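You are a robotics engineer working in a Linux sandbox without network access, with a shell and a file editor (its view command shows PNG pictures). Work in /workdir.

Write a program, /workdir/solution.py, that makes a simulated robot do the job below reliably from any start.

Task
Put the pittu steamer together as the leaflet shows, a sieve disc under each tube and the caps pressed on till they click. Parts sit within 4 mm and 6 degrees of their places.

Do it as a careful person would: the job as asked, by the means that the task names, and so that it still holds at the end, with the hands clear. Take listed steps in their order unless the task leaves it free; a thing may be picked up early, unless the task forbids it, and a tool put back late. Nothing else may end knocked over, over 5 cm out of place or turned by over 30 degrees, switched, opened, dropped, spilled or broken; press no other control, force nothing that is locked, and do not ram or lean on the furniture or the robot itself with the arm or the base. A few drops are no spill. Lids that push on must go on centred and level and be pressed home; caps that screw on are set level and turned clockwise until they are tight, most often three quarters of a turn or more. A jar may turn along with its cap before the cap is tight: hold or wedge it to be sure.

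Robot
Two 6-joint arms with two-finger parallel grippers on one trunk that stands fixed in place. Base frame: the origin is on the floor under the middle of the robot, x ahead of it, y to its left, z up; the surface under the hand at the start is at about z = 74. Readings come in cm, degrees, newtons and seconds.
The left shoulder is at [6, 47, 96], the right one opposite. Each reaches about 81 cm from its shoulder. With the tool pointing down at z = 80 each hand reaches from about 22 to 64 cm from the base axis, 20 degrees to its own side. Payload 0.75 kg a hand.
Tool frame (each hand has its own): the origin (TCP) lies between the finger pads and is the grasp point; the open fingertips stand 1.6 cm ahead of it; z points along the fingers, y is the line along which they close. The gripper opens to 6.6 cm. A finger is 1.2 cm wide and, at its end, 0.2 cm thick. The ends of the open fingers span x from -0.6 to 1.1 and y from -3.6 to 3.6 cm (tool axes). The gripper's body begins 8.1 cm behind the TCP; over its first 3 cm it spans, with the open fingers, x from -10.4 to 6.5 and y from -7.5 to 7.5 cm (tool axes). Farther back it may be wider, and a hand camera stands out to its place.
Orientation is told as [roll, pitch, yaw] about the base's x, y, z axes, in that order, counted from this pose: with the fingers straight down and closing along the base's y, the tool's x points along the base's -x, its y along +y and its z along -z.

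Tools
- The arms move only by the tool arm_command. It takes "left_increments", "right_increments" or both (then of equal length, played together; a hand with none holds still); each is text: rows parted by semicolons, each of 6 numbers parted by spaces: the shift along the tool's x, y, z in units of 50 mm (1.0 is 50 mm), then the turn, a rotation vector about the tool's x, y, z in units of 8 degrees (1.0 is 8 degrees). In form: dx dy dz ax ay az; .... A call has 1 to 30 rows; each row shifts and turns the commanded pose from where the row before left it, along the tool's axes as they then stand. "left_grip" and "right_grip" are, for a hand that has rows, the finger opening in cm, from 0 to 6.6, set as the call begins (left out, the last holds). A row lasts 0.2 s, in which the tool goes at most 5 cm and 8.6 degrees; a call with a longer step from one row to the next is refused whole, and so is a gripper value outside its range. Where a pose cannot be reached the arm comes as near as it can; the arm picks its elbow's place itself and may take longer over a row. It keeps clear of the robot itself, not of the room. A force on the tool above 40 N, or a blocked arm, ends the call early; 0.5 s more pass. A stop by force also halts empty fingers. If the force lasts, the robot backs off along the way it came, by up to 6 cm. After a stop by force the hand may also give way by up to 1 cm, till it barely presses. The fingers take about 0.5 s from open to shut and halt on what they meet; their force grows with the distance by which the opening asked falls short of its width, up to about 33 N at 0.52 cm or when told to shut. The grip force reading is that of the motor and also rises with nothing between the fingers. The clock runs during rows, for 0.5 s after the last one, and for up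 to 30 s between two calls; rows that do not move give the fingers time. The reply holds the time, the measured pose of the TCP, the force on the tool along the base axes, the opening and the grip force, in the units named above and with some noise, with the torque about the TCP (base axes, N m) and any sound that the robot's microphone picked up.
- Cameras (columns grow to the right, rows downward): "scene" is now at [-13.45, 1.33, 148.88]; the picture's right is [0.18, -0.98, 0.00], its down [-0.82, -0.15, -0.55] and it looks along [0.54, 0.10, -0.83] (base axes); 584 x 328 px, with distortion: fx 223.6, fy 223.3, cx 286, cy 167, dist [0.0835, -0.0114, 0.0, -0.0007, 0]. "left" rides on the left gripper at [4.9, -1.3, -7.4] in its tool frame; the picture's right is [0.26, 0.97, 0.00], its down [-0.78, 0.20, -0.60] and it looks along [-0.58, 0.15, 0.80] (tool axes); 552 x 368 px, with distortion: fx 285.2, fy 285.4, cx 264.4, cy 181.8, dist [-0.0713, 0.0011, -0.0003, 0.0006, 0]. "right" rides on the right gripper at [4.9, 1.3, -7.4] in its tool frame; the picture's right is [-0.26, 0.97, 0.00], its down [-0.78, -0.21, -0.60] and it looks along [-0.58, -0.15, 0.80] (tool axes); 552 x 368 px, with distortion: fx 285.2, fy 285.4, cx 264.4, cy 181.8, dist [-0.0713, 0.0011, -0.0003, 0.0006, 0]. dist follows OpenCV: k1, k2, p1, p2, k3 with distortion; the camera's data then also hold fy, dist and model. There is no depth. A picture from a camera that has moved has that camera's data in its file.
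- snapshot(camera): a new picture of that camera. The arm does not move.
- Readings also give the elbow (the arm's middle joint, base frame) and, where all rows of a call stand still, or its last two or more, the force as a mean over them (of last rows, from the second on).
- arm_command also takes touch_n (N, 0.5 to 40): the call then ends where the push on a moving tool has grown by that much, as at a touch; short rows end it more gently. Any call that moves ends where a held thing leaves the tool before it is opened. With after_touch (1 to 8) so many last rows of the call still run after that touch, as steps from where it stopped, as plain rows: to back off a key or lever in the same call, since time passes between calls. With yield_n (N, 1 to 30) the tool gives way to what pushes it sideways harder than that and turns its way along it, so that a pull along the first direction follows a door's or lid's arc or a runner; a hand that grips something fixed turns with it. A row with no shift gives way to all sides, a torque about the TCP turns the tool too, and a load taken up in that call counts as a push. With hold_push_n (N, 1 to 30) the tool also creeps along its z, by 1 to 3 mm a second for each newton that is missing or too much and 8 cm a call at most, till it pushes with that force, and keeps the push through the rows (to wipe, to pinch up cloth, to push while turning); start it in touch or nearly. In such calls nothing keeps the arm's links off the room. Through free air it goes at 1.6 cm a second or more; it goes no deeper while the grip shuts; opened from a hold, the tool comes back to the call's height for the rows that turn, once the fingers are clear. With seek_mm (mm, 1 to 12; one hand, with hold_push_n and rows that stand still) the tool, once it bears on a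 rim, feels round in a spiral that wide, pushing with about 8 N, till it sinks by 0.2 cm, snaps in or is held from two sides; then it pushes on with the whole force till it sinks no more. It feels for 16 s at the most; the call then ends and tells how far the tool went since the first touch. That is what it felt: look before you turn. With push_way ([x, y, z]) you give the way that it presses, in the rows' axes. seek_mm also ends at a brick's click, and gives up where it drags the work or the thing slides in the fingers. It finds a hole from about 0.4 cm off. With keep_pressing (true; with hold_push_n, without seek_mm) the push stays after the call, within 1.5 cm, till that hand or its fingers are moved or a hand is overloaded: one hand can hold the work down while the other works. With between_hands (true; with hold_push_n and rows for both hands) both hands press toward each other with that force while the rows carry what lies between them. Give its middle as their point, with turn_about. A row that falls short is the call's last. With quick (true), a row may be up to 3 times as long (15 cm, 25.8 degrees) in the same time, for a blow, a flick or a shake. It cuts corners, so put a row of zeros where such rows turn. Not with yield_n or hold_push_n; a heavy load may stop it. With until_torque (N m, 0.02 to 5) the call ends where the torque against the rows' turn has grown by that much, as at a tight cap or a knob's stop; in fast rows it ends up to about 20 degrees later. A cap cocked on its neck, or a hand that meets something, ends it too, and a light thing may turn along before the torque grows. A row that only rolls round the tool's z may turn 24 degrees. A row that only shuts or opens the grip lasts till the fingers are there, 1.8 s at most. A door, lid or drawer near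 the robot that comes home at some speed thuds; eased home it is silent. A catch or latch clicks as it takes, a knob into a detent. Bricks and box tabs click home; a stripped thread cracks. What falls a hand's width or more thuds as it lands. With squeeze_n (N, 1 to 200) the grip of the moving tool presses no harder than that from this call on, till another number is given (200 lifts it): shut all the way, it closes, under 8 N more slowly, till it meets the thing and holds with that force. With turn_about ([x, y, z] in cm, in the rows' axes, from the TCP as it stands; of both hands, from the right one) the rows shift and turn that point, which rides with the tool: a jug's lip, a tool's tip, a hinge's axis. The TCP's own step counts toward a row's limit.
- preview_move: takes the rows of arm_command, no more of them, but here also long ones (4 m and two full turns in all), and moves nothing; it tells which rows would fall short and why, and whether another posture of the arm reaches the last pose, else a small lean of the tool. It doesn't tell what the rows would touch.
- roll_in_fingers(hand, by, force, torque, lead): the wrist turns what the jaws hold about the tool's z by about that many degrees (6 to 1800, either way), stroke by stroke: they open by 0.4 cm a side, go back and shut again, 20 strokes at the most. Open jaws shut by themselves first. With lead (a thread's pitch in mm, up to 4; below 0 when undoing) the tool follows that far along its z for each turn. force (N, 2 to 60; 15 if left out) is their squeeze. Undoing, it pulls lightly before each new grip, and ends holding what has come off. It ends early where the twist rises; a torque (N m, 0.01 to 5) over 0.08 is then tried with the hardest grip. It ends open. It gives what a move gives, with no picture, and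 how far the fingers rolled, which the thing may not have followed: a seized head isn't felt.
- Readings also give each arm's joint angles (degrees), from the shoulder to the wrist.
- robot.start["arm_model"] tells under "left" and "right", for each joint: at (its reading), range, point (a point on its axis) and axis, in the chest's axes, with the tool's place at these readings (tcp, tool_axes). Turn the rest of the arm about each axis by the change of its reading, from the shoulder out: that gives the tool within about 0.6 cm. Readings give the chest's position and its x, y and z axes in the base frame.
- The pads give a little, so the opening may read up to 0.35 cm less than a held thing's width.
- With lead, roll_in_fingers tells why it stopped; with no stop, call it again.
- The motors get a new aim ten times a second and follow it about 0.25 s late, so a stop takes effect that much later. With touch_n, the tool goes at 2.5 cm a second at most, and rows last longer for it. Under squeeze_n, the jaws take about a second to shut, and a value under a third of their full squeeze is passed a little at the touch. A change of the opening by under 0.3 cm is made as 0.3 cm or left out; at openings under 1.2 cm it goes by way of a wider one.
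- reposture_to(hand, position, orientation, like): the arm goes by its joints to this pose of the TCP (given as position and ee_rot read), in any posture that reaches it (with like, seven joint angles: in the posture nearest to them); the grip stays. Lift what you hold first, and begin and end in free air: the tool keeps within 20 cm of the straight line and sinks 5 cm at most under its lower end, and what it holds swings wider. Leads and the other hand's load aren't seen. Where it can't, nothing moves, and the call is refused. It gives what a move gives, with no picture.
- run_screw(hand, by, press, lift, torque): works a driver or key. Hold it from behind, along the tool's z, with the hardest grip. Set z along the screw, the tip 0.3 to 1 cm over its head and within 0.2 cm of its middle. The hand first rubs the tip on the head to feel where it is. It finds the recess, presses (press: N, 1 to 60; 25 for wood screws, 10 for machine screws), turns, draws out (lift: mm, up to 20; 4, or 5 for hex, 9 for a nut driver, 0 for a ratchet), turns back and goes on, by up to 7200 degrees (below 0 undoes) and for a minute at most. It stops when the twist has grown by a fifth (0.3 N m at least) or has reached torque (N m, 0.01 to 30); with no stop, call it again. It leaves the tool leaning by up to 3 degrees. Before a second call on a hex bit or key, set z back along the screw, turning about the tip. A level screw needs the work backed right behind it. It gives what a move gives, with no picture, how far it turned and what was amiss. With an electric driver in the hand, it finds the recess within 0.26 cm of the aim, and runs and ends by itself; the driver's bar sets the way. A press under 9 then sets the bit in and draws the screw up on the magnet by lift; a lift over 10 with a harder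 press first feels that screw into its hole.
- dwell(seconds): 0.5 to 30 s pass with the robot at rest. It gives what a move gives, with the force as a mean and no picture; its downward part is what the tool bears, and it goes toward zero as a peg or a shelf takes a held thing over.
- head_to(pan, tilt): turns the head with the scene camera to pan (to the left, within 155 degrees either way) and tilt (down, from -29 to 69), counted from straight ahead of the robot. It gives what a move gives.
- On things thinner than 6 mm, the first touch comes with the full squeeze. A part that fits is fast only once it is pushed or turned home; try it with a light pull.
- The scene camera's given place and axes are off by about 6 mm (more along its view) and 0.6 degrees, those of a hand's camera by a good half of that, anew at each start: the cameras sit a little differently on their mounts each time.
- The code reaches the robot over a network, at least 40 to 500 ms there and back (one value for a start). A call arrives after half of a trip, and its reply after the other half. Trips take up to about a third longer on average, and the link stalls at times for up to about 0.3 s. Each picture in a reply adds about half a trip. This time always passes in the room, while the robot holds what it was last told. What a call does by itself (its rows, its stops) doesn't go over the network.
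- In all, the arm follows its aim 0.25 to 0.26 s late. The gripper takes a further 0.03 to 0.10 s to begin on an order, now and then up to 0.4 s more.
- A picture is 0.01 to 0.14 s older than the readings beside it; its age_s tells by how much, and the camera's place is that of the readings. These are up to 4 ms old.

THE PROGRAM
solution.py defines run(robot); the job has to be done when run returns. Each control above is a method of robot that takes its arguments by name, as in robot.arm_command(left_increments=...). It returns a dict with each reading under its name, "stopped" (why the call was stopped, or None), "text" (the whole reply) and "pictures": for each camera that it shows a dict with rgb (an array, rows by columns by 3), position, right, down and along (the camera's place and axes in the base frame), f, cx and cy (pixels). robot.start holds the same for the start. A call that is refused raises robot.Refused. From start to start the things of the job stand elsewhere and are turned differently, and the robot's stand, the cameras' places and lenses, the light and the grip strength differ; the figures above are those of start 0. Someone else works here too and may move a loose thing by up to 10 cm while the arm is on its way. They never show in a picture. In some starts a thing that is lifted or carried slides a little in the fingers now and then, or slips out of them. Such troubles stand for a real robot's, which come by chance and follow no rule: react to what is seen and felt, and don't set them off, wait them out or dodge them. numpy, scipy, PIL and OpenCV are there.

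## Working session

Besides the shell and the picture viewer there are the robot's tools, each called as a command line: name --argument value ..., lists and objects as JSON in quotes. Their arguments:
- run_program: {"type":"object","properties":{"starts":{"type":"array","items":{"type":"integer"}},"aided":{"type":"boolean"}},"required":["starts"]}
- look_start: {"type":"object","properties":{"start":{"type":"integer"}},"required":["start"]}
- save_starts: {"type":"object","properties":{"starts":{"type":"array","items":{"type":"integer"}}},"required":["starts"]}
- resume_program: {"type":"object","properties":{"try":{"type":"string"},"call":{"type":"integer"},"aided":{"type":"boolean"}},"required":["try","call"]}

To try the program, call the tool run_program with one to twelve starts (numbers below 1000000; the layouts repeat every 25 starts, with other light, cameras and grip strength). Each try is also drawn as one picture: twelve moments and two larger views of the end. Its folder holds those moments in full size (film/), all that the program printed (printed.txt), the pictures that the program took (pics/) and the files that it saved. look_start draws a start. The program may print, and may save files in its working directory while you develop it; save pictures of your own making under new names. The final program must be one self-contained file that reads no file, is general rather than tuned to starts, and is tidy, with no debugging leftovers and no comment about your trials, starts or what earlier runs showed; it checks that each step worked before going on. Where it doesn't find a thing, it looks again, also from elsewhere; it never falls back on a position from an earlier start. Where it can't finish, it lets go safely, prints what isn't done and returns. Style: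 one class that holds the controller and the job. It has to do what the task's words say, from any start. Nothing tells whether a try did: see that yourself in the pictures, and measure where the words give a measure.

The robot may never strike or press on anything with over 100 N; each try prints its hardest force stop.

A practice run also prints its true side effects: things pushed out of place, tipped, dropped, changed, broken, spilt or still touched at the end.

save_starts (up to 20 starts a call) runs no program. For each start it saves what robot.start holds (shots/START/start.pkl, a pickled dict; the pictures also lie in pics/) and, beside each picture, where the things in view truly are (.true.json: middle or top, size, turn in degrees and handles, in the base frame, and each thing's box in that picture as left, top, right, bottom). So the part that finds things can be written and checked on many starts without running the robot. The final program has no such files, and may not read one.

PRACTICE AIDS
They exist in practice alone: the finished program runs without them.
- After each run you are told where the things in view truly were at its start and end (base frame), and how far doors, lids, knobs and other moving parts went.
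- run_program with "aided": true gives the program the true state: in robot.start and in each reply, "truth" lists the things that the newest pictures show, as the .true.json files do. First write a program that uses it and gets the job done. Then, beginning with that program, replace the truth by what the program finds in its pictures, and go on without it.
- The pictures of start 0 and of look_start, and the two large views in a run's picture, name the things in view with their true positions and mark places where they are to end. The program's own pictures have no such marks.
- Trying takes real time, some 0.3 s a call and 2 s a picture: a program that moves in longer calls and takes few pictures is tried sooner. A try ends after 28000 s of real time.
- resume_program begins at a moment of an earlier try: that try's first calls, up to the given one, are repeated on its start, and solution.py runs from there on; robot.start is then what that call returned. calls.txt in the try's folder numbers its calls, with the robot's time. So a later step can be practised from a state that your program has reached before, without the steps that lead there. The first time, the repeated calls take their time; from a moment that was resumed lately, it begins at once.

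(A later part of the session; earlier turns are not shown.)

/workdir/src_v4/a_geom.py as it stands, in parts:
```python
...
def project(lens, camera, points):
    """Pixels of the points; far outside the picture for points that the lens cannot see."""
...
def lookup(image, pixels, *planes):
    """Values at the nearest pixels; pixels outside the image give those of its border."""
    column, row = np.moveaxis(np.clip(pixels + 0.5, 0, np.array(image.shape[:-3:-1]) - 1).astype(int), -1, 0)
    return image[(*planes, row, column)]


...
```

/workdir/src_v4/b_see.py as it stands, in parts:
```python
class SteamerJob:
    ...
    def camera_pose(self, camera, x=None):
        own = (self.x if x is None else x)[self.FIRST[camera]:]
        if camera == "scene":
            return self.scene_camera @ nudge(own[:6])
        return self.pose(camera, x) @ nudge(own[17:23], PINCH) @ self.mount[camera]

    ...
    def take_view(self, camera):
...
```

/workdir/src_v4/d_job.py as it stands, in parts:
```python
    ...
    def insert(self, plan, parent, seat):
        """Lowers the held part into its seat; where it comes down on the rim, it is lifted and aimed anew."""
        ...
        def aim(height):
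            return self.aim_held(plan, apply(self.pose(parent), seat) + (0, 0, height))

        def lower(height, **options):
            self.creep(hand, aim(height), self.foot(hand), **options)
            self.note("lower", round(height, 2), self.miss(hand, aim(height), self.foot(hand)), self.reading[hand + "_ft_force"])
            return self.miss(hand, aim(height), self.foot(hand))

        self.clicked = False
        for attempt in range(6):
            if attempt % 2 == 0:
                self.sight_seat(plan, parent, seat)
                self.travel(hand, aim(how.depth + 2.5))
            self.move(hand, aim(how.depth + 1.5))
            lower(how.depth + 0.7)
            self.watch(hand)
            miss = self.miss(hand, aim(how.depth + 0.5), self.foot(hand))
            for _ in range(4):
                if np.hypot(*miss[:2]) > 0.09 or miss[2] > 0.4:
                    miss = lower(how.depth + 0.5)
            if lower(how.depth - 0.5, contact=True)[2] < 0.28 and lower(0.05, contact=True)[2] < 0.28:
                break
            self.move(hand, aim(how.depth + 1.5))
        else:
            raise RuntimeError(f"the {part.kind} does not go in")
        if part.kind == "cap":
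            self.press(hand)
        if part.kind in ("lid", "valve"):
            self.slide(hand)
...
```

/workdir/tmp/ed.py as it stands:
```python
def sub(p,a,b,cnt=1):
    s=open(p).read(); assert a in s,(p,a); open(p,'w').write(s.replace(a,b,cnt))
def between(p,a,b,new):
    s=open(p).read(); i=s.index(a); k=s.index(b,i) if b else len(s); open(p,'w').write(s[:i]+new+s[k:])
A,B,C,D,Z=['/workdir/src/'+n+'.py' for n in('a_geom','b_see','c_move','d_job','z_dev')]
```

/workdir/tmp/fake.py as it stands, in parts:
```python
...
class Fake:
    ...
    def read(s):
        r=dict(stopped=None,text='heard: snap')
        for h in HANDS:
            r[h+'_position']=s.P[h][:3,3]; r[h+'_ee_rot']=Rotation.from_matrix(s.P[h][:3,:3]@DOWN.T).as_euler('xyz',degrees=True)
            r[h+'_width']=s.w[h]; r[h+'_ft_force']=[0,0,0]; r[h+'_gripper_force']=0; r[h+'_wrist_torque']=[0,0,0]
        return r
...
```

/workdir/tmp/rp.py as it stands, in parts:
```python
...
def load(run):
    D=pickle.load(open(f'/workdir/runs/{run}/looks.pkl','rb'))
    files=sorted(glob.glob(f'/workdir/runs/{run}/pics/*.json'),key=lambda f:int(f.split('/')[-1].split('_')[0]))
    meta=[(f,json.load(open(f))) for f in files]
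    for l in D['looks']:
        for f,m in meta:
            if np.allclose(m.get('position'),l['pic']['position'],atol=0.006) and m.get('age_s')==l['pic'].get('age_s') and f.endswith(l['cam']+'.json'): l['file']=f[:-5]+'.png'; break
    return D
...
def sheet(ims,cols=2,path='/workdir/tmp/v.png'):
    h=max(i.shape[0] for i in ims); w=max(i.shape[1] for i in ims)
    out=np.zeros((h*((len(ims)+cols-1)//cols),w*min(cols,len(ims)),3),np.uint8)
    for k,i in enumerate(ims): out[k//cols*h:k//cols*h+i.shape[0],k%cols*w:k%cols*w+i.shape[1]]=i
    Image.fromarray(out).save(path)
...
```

```bash
cd /workdir; python3 tmp/st1.py 018 019 | cut -c1-170 | tail -75; grep -n -B14 -A6 "does not sit" runs/019_start73/log.txt | cut -c1-230 | head -40
```

```text
018_start51 513 lower 0.7 [-0.01 -0.05  0.32] [4.8, -4.2, 0.9] cap
019_start56 130 lower 1.3 [-0.    0.06  0.39] [-1.8, -3.3, 1.1] disc
019_start56 135 lower 1.3 [0.14 0.25 0.75] [-1.2, 0.0, 1.0] disc
019_start56 144 lower 1.3 [0.13 0.15 0.48] [2.0, 1.5, 1.1] disc
019_start57 151 lower 1.3 [ 0.2  -0.16  0.31] [1.3, -1.3, 2.2] disc
019_start57 298 lower 1.1 [ 0.05 -0.01  0.33] [9.1, -7.9, 2.9] tube
019_start57 307 lower 1.1 [ 0.14 -0.13  0.44] [-4.1, 2.9, 1.8] tube
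019_start66 58 lower 0.5 [ 0.15 -0.11  0.41] [0.4, 0.1, -0.5] lid
019_start66 67 lower 0.05 [ 0.06 -0.11  0.33] [-4.2, 3.1, 0.3] lid
019_start68 59 lower 0.05 [ 0.08 -0.03  0.41] [-8.3, 9.0, -0.8] lid
019_start73 81 lower 0.9 [ 0.09 -0.07  0.46] [2.5, -2.8, 0.8] valve
019_start73 89 lower 0.9 [ 0.13 -0.12  0.4 ] [-0.2, 0.5, 1.3] valve
019_start73 147 lower 0.05 [0.01 0.01 0.31] [0.8, -0.7, 2.4] disc
019_start73 202 lower 1.3 [ 0.37 -0.23  0.88] [-0.5, 0.9, 8.2] disc
019_start73 207 lower 1.3 [ 0.31 -0.21  0.94] [0.5, 1.0, 7.6] disc
019_start73 219 lower 1.3 [ 0.36 -0.11  0.96] [1.9, -0.9, 13.4] disc
019_start73 226 lower 1.3 [ 0.25 -0.11  0.92] [3.2, -1.9, 14.6] disc
019_start73 237 lower 1.3 [ 0.26 -0.09  0.95] [3.1, -2.5, 11.8] disc
019_start73 246 lower 1.3 [ 0.21 -0.14  1.05] [2.8, -1.1, 2.0] disc
019_start73 272 lower 1.3 [ 0.16 -0.08  0.95] [-9.7, 5.5, 8.6] disc
019_start73 278 lower 1.3 [ 0.23 -0.14  0.93] [1.6, -0.9, 11.6] disc
019_start73 287 lower 1.3 [ 0.26 -0.1   0.95] [4.0, -1.4, 12.4] disc
019_start73 293 lower 1.3 [ 0.31 -0.12  0.92] [3.7, -1.4, 10.9] disc
019_start73 303 lower 1.3 [ 0.33 -0.25  0.92] [2.5, -1.3, 10.2] disc
019_start73 312 lower 1.3 [ 0.37 -0.21  0.97] [4.9, -3.1, 11.0] disc
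019_start73 338 lower 1.3 [ 0.16 -0.06  0.93] [-9.8, 7.1, 8.5] disc
019_start73 345 lower 1.3 [ 0.23 -0.15  0.94] [2.6, -2.5, 12.7] disc
019_start73 354 lower 1.3 [ 0.28 -0.12  0.96] [3.3, -1.5, 15.0] disc
019_start73 362 lower 1.3 [ 0.25 -0.09  0.87] [-0.8, 0.4, 8.9] disc
019_start73 371 lower 1.3 [ 0.25 -0.16  0.91] [2.8, -1.6, 12.7] disc
019_start73 377 lower 1.3 [ 0.23 -0.12  0.92] [2.2, -2.1, 12.0] disc
019_start73 405 lower 1.3 [ 0.18 -0.15  0.92] [-4.2, 1.5, 5.0] disc
019_start73 411 lower 1.3 [ 0.26 -0.1   0.98] [1.6, -2.7, 12.1] disc
019_start73 421 lower 1.3 [ 0.34 -0.11  0.96] [4.7, -2.3, 12.4] disc
019_start73 428 lower 1.3 [ 0.28 -0.07  0.95] [3.8, -2.1, 12.8] disc
019_start73 440 lower 1.3 [ 0.21 -0.08  0.93] [4.0, -1.7, 13.7] disc
019_start73 449 lower 1.3 [ 0.19 -0.15  0.97] [0.5, 0.9, 12.7] disc
019_start73 477 lower 1.3 [ 0.2  -0.09  0.96] [1.5, -0.9, 12.1] disc
019_start73 486 lower 1.3 [ 0.18 -0.17  0.93] [-3.0, 2.3, 8.0] disc
019_start73 497 lower 1.3 [ 0.2  -0.13  0.94] [0.4, -0.5, 11.1] disc
019_start73 506 lower 1.3 [ 0.13 -0.01  0.93] [1.9, -0.2, 14.0] disc
019_start73 515 lower 1.3 [ 0.32 -0.13  0.95] [2.5, -0.6, 11.2] disc
019_start73 520 lower 1.3 [ 0.25 -0.09  0.95] [2.6, -0.9, 9.9] disc
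019_start74 143 lower 0.05 [0.04 0.06 0.39] [0.7, 2.0, 1.1] disc
019_start74 148 lower 1.3 [0.12 0.09 0.65] [-2.8, -2.8, -0.4] disc
019_start74 280 lower 1.1 [0.1  0.   0.37] [8.0, -9.6, 2.0] tube
019_start74 340 lower 1.1 [ 0.22 -0.06  0.5 ] [8.4, -6.9, 1.4] tube
019_start74 490 lower 0.7 [0.03 0.03 0.54] [5.8, -3.5, 0.1] cap
019_start74 497 lower 0.05 [-0.    0.01  0.31] [5.3, -4.7, 0.1] cap
019_start74 506 lower 0.7 [-0.   -0.06  0.47] [7.1, -6.4, 2.7] cap
('cap', 'first') 55 xy [0.07 0.14 0.19] z [-0.56 -0.23  0.06  0.34  0.54] Fz [0.36 1.7  2.66 3.7 ]
('cap', 'hover') 65 xy [0.1  0.17 0.36] z [-0.61 -0.36 -0.05  0.29  0.57] Fz [-2.16  0.1   2.1   4.  ]
('cap', 'rim') 55 xy [0.06 0.14 0.23] z [-0.53 -0.14  0.11  0.39  0.54] Fz [0.74 1.7  2.7  3.5 ]
('cap', 'seat') 41 xy [0.07 0.14 0.25] z [0.01 0.06 0.1  0.2  0.53] Fz [1.3 2.7 6.4 9.5]
('disc', 'first') 108 xy [0.1  0.2  0.37] z [-0.72 -0.23  0.03  0.28  0.65] Fz [-0.43  1.35  2.3   6.2 ]
('disc', 'hover') 178 xy [0.12 0.23 0.4 ] z [-0.74 -0.24  0.01  0.23  0.81] Fz [-2.2  -0.3   1.53  9.1 ]
('disc', 'rim') 108 xy [0.12 0.29 0.44] z [-0.73 -0.08  0.14  0.95  1.05] Fz [ 0.57  1.7  12.19 15.  ]
('disc', 'seat') 64 xy [0.07 0.17 0.22] z [-0.25 -0.09  0.06  0.22  0.4 ] Fz [0.9  1.7  2.54 9.1 ]
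('lid', 'first') 29 xy [0.08 0.17 0.36] z [-0.36 -0.27  0.02  0.27  0.41] Fz [-2.1  -0.9  -0.18  0.2 ]
('lid', 'hover') 37 xy [0.11 0.23 0.33] z [-0.61 -0.33 -0.04  0.19  0.5 ] Fz [-4.54 -2.5  -1.3   0.  ]
('lid', 'rim') 29 xy [0.08 0.14 0.19] z [-0.27 -0.15  0.01  0.23  0.68] Fz [-1.82 -0.6  -0.18  1.3 ]
('lid', 'seat') 26 xy [0.09 0.17 0.25] z [-0.04 -0.01  0.07  0.28  0.57] Fz [-2.15 -0.4   0.95  2.2 ]
('tube', 'first') 57 xy [0.1  0.21 0.27] z [-0.91 -0.2  -0.04  0.25  0.47] Fz [-0.2   0.8   1.64  2.1 ]
('tube', 'hover') 108 xy [0.14 0.3  0.56] z [-0.5  -0.32 -0.04  0.23  0.61] Fz [-3.8 -0.9  1.1  1.8]
('tube', 'rim') 57 xy [0.07 0.18 0.3 ] z [-0.47 -0.17  0.07  0.42  0.55] Fz [-0.24  1.1   2.38  5.6 ]
('tube', 'seat') 42 xy [0.05 0.15 0.4 ] z [-0.07 -0.01  0.04  0.1   0.27] Fz [0.23 2.35 7.68 8.9 ]
('valve', 'first') 33 xy [0.08 0.19 0.35] z [-0.29 -0.19  0.02  0.15  0.39] Fz [-0.24  1.3   1.7   2.5 ]
('valve', 'hover') 38 xy [0.12 0.24 0.5 ] z [-0.81 -0.25 -0.03  0.3   0.53] Fz [-2.93 -0.2   1.3   2.  ]
('valve', 'rim') 33 xy [0.07 0.11 0.22] z [-0.21 -0.08  0.01  0.35  0.46] Fz [-0.16  1.5   2.1   2.8 ]
('valve', 'seat') 28 xy [0.04 0.13 0.3 ] z [-0.13 -0.1   0.05  0.31  0.75] Fz [0.74 1.6  2.5  4.4 ]
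lid 23 [0.07 0.13 0.18 0.19] [0.22 0.42 0.46]
valve 23 [0.15 0.21 0.22 0.22] [0.43 0.83 1.07]
disc 60 [0.13 0.19 0.24 0.48] [0.72 1.92 3.97]
tube 42 [0.08 0.13 0.15 0.18] [0.37 0.56 0.69]
cap 39 [0.06 0.1  0.13 0.13] [0.61 1.   1.18]
180-146 lower 1.3 [-0.08  0.03  0.04] [-9.5, 5.8, -0.2]
181-147 lower 0.05 [0.01 0.01 0.31] [0.8, -0.7, 2.4]
182-150 lower 2.5 [ 0.25 -0.19  0.19] [9.1, -6.8, 0.0]
183-151 fit lid 0.44/0.2 valve 0.14/0.2 disc 0.97/0.3 disc 0.77/0.6 disc 1.00/0.6 tube 0.75/0.2
184-151 fit disc 1.00/0.3 disc 0.77/0.6 disc 1.00/0.6 tube 0.74/0.2
185-151   true pot[49.0, 14.5, 78.4] t0/0 e[ 0.26 -0.08  0.02] disc*[54.2, 15.0, 87.2] t1/1 e[ 0.35 -0.08 -0.07] in[ 0.38 -0.    2.39]
186-152 lower 2.3 [-0.12  0.01 -0.35] [7.9, -5.4, -1.3]
187-153 lower 2.3 [-0.09  0.09 -0.09] [-9.9, 6.3, -1.4]
188-154 lower 2.3 [-0.01  0.02  0.04] [4.1, -3.8, -2.4]
189-155 lower 1.3 [-0.01  0.01 -0.08] [-6.3, 4.6, 1.1]
190-156 lower 0.05 [ 0.19 -0.12  0.24] [0.6, -0.5, 2.0]
191-159 fit lid 0.64/0.3 valve 1.00/0.3 disc 1.00/0.5 disc 0.61/0.7 disc 0.98/0.4 tube 0.72/0.5
192-159   true pot[49.0, 14.5, 78.4] t0/0 e[ 0.28 -0.09  0.01] disc[54.2, 15.0, 84.4] t0/1 e[ 0.54  0.3  -0.17]
193-159 seated True False [ 0.42  0.18 -0.16] 1.24
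194:159 MISHAP the disc does not sit in its place
195:160 TROUBLE the disc does not sit in its place
196-160 plan disc cost=7.0 hand=right tilt=10.0 take=0.0 put=0.0 source=[51.  -3.7 74. ] target=[34.  4. 74.] final=False cpu 71
197-160 travel left [4.2, 19.5] short 0 top 108.0 21
198-162 travel right [16.3, 3.8] short 0 top 107.62 26
199-165 fit disc 1.00/1.0 disc 1.00/0.9 tube 0.92/0.2 cap 0.95/0.3
200-165   true pot[49.0, 14.5, 78.4] t0/0 e[ 0.28 -0.09  0.01] disc[54.2, 15.0, 84.4] t0/1 e[ 0.55  0.3  -0.16]
201-167 fit disc 1.00/0.8 disc 1.00/0.8
```

```bash
cd /workdir; grep -l "held thing left" runs/*/log.txt; for f in $(grep -l "held thing left" runs/*/log.txt); do grep -B3 -A1 -m1 "held thing left" $f | cut -c1-130; done
cat > tmp/e1.py <<'E'
from ed import *
sub(Z,"DROP=1;","DROP=0;")
sub(D,'''        self.clicked = False
        for attempt in range(6):''','''        def sinks(height):
            return any(lower(height - deeper, contact=True)[2] < 0.28 + deeper for deeper in (0, 0.15, 0.3))

        self.clicked = False
        for attempt in range(6):''')
sub(D,"if lower(how.depth - 0.5, contact=True)[2] < 0.28 and lower(0.05, contact=True)[2] < 0.28:","if sinks(how.depth - 0.5) and sinks(0.05):")
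E
PYTHONPATH=tmp python3 tmp/e1.py
cat > tmp/fc.py <<'E'
"""crops of fallen parts"""
import sys; from rp import *
ims=[]
for run in sys.argv[1:]:
    D=load(run); c=[]
    for l in D['looks']:
        if l['cam']=='scene' or not l['truth'] or 'file' not in l: continue
        for t in l['truth']:
            if t['tilt']>20 and t['name'] in S.NAME and t['centre'][2]<78:
                j=job(l,D); v=j.take_view(l['cam']); cam=j.camera_pose(l['cam']); px=S.project(v.lens,cam,np.array(t['centre'],float))
                if 30<px[0]<520 and 30<px[1]<330 and S.lookup(v.clear,px): c.append((np.linalg.norm(cam[:3,3]-t['centre']),l,px,v.rgb,t))
    c.sort(key=lambda a:a[0]); print(run,len(c),c[0][4] if c else '')
    for d,l,px,rgb,t in (c[::max(1,len(c)//5)])[:5]:
        r=int(285/d*(9 if 'tube' in t['name'] else 4.5)); im=cv2.getRectSubPix(rgb,(2*r,2*r),tuple(map(float,px))); im=cv2.resize(im,(260,260),interpolation=cv2.INTER_CUBIC)
        cv2.putText(im,'%s %d d%.0f'%(run[-2:],l['n'],d),(3,14),0,0.5,(255,255,0),1); ims.append(im)
sheet(ims,5)
E
cd tmp; python3 fc.py 019_start50 016_start1 019_start56 019_start66 019_start68
```

```text
runs/016_start1/log.txt
runs/016_start13/log.txt
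runs/017_start15/log.txt
runs/017_start23/log.txt
427 fit cap 0.96/0.7
427   true pot[49.0, 14.5, 78.4] t0/0 e[ 0.82 -0.02  0.02] cap*[31.5, -10.2, 77.5] t0/1 e[ 0.78  0.05 -0.02] in[1.44 0.02 4.5 ]
427 travel left 1.7 2.2 short 0 3
429   REPLY arm_command stopped in row 10 (left hand): the held thing left the tool; the commanded pose is now the measured one he
429 MISHAP the left arm was stopped: stopped in row 10 (left hand): the held thing left the tool; the commanded pose is now the me
237   true pot[46.0, -4.4, 78.4] t0/0 e[-0.1  -0.61  0.02] tube*[50.7, -2.5, 94.4] t1/1 e[-0.11 -0.73  0.17] in[ 5.88 -0.14 12.62]
237 MISHAP the lid is not where it was
237 travel right 1.0 0.6 short 0.0 3
238   REPLY arm_command stopped in row 14 (right hand): the held thing left the tool; the commanded pose is now the measured one h
238 EXC Traceback (most recent call last):
457 pickmiss [ 0.04 -0.17  0.06]
458 grip cap 1.44 27.3 [0.28 0.76 0.42 0.13 0.17 0.26] [0.27 0.79 0.36 0.12 0.15 0.24]
459 MISHAP the cap has slipped
460   REPLY arm_command stopped in row 1 (left hand): the held thing left the tool; the commanded pose is now the measured one sto
460 EXC Traceback (most recent call last):
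 54   true pot[49.0, 14.5, 78.4] t0/0 e[ 0.39 -0.37  0.01] lid*[48.9, 37.7, 79.0] t1/0 e[ 0.49 -0.36 -0.08] in[ 0.23 -0.02  4.62]
 54 sight 0.3 [ -3. -11.   6.]
 54 travel left [1.6, 5.7] short 0 top 93.62 17
 55   REPLY arm_command stopped in row 5 (left hand): the held thing left the tool; the commanded pose is now the measured one sto
 55 MISHAP the left arm was stopped: stopped in row 5 (left hand): the held thing left the tool; the commanded pose is now the mea
019_start50 8 {'name': 'sieve disc', 'centre': [36.3, -1.0, 75.2], 'size': [4.7, 4.7, 2.4], 'yaw': -12.0, 'tilt': 130, 'foot_top_z': [71.9, 78.5]}
016_start1 24 {'name': 'tube cap', 'centre': [47.0, -1.1, 75.7], 'size': [5.7, 5.7, 3.4], 'yaw': 157.0, 'tilt': 137, 'foot_top_z': [71.9, 79.5]}
019_start56 5 {'name': 'pittu tube', 'centre': [49.4, 38.7, 76.7], 'size': [5.3, 5.3, 12.5], 'yaw': -178.0, 'tilt': 90, 'foot_top_z': [73.1, 80.3]}
019_start66 7 {'name': 'pittu tube', 'centre': [37.0, -10.6, 76.7], 'size': [5.3, 5.3, 12.5], 'yaw': 5.0, 'tilt': 90, 'foot_top_z': [73.3, 80.0]}
019_start68 11 {'name': 'sieve disc', 'centre': [37.8, -2.6, 76.4], 'size': [4.7, 4.7, 2.4], 'yaw': -152.0, 'tilt': 39, 'foot_top_z': [73.7, 79.0]}
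```

View /workdir/tmp/v.png

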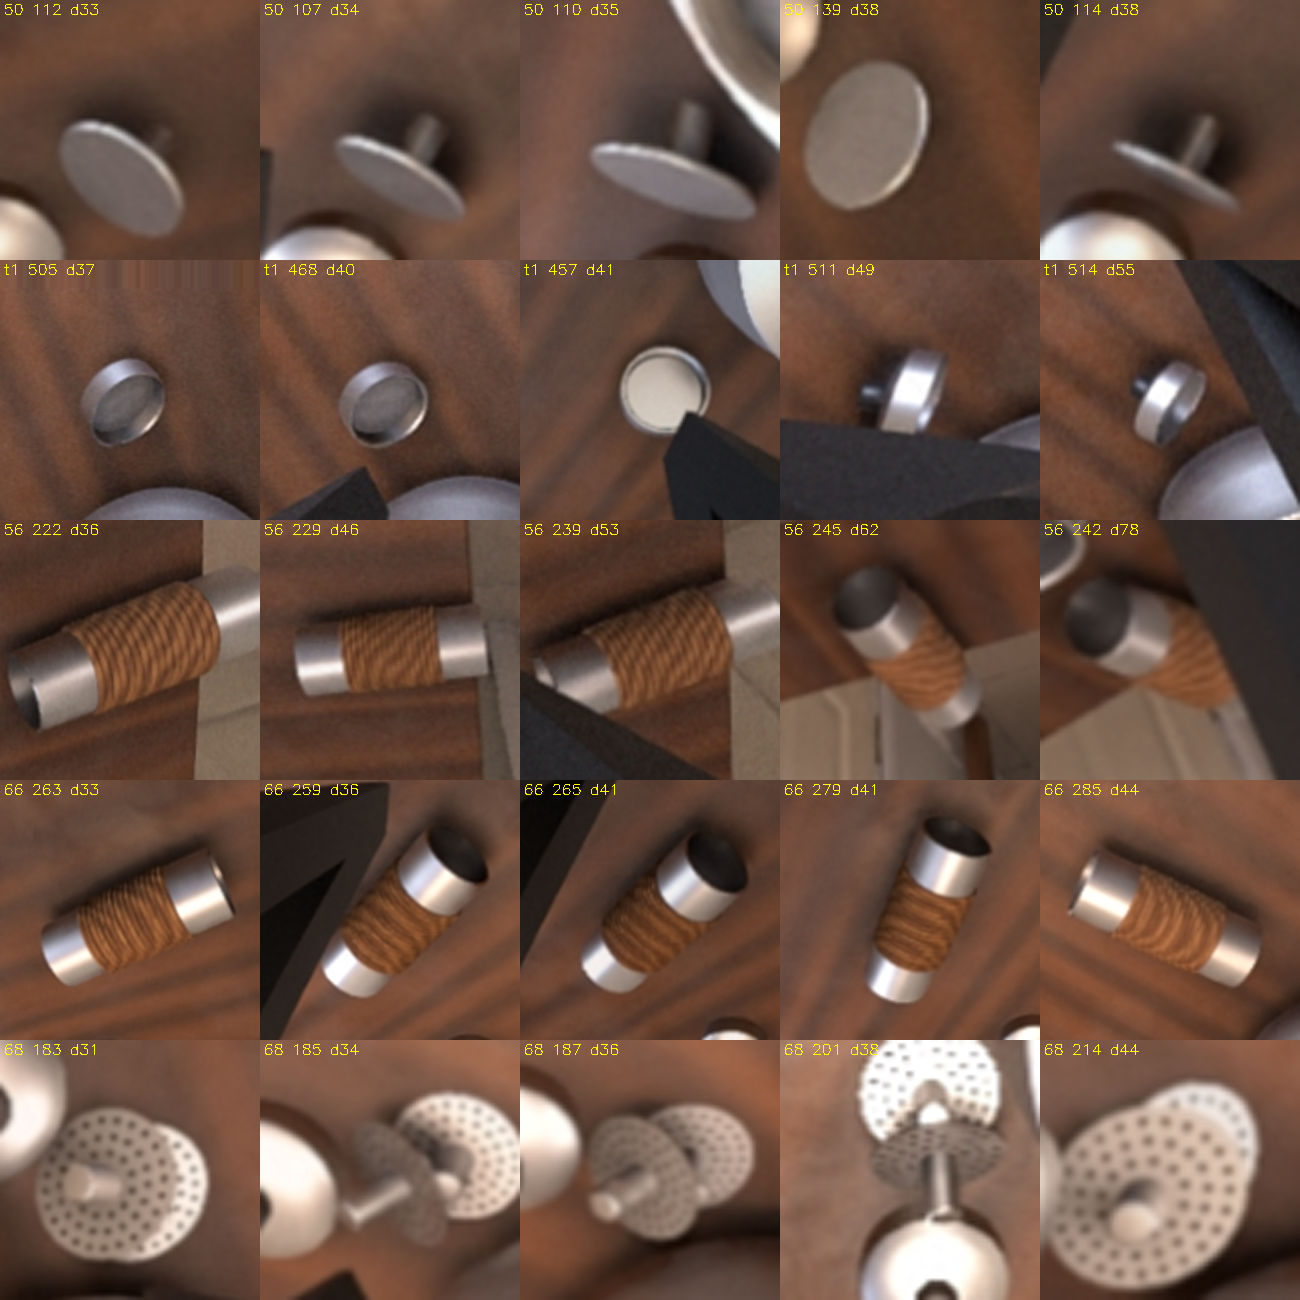

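```bash
cd /workdir; cat > tmp/mv.py <<'E'
import pickle,glob,numpy as np,sys
sys.path.insert(0,'/workdir')
for f in sorted(glob.glob('runs/01[5-9]*/looks.pkl')):
    try: D=pickle.load(open(f,'rb'))
    except Exception as e: print(f,e); continue
    L=[l for l in D['looks'] if l.get('truth')]
    log=open(f.replace('looks.pkl','log.txt')).read().split('\n')
    grips=[(int(l.split()[0]),l.split()[2]) for l in log if len(l.split())>2 and l.split()[1]=='grip' and l.split()[0].isdigit()]
    N={'steamer pot':'pot','steamer lid':'lid','valve weight':'valve','sieve disc':'disc','pittu tube':'tube','tube cap':'cap'}
    seen={}; out=[]; ever={}
    for l in L:
        for t in l['truth']:
            k=N.get(t['name'],t['name']); c=np.array(t['centre'])
            S=seen.setdefault(k,[])
            if not any(np.linalg.norm(c-s)<0.6 for s in S):
                first=min([n for n,g in grips if g==k or (k=='pot' and 0)],default=1e9)
                cnt=3 if k in('disc','tube','cap') else 1
                if len(S)>=cnt and l['n']<first and k in N.values(): out.append('%s n%d %s'%(k,l['n'],c))
                S.append(c)
    if out: print(f.split('/')[1],'|'.join(out[:3]), [g for g in grips[:2]], 'slid' if any(' slid ' in l for l in log) else '')
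E
python3 tmp/mv.py; grep -c "is not where it was" runs/01[6-9]*/log.txt | grep -v ":0"
```

```text
016_start10 disc n95 [34.2 -4.1 75.2] [(54, 'lid'), (77, 'valve')] 
016_start6 lid n50 [39.7 33.3 77. ] [(61, 'lid'), (82, 'valve')] 
017_start15 pot n60 [40.7 12.3 78.4] [(45, 'lid'), (68, 'valve')] 
017_start16 valve n66 [35.  26.2 75.2] [(45, 'lid'), (74, 'valve')] 
017_start22 pot n69 [49.7 22.  78.4] [(48, 'lid'), (76, 'valve')] 
017_start23 lid n41 [50.2 37.6 77. ]|lid n45 [49.3 37.8 77. ] [(52, 'lid'), (66, 'lid')] 
017_start9 pot n78 [39.  12.8 78.4] [(46, 'lid'), (85, 'valve')] 
018_start28 pot n60 [44.9 17.9 78.4] [(45, 'lid'), (67, 'valve')] 
018_start36 pot n64 [42.8  3.  78.4] [(45, 'lid'), (72, 'valve')] 
018_start38 valve n85 [36.  12.2 75.2] [(45, 'lid'), (99, 'valve')] 
018_start40 pot n61 [42.4 16.6 78.4] [(45, 'lid'), (68, 'valve')] 
018_start51 lid n41 [63.8 33.  77. ]|pot n66 [44.3 13.1 78.4] [(51, 'lid'), (75, 'valve')] 
019_start55 pot n67 [40.2 24.3 78.4] [(47, 'lid'), (74, 'valve')] slid
019_start60 lid n41 [48.5 44.3 77. ] [(52, 'lid'), (76, 'valve')] 
019_start74 lid n41 [33.9 34.7 77. ] [(58, 'lid'), (79, 'lid')] 
runs/016_start10/log.txt:1
runs/016_start13/log.txt:4
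runs/016_start2/log.txt:3
runs/016_start6/log.txt:1
runs/016_start8/log.txt:9
runs/017_start14/log.txt:1
runs/017_start16/log.txt:1
runs/017_start23/log.txt:1
runs/017_start24/log.txt:1
runs/018_start33/log.txt:1
runs/018_start38/log.txt:1
runs/018_start40/log.txt:1
runs/018_start51/log.txt:1
runs/019_start55/log.txt:2
runs/019_start60/log.txt:2
runs/019_start62/log.txt:2
runs/019_start74/log.txt:2
```

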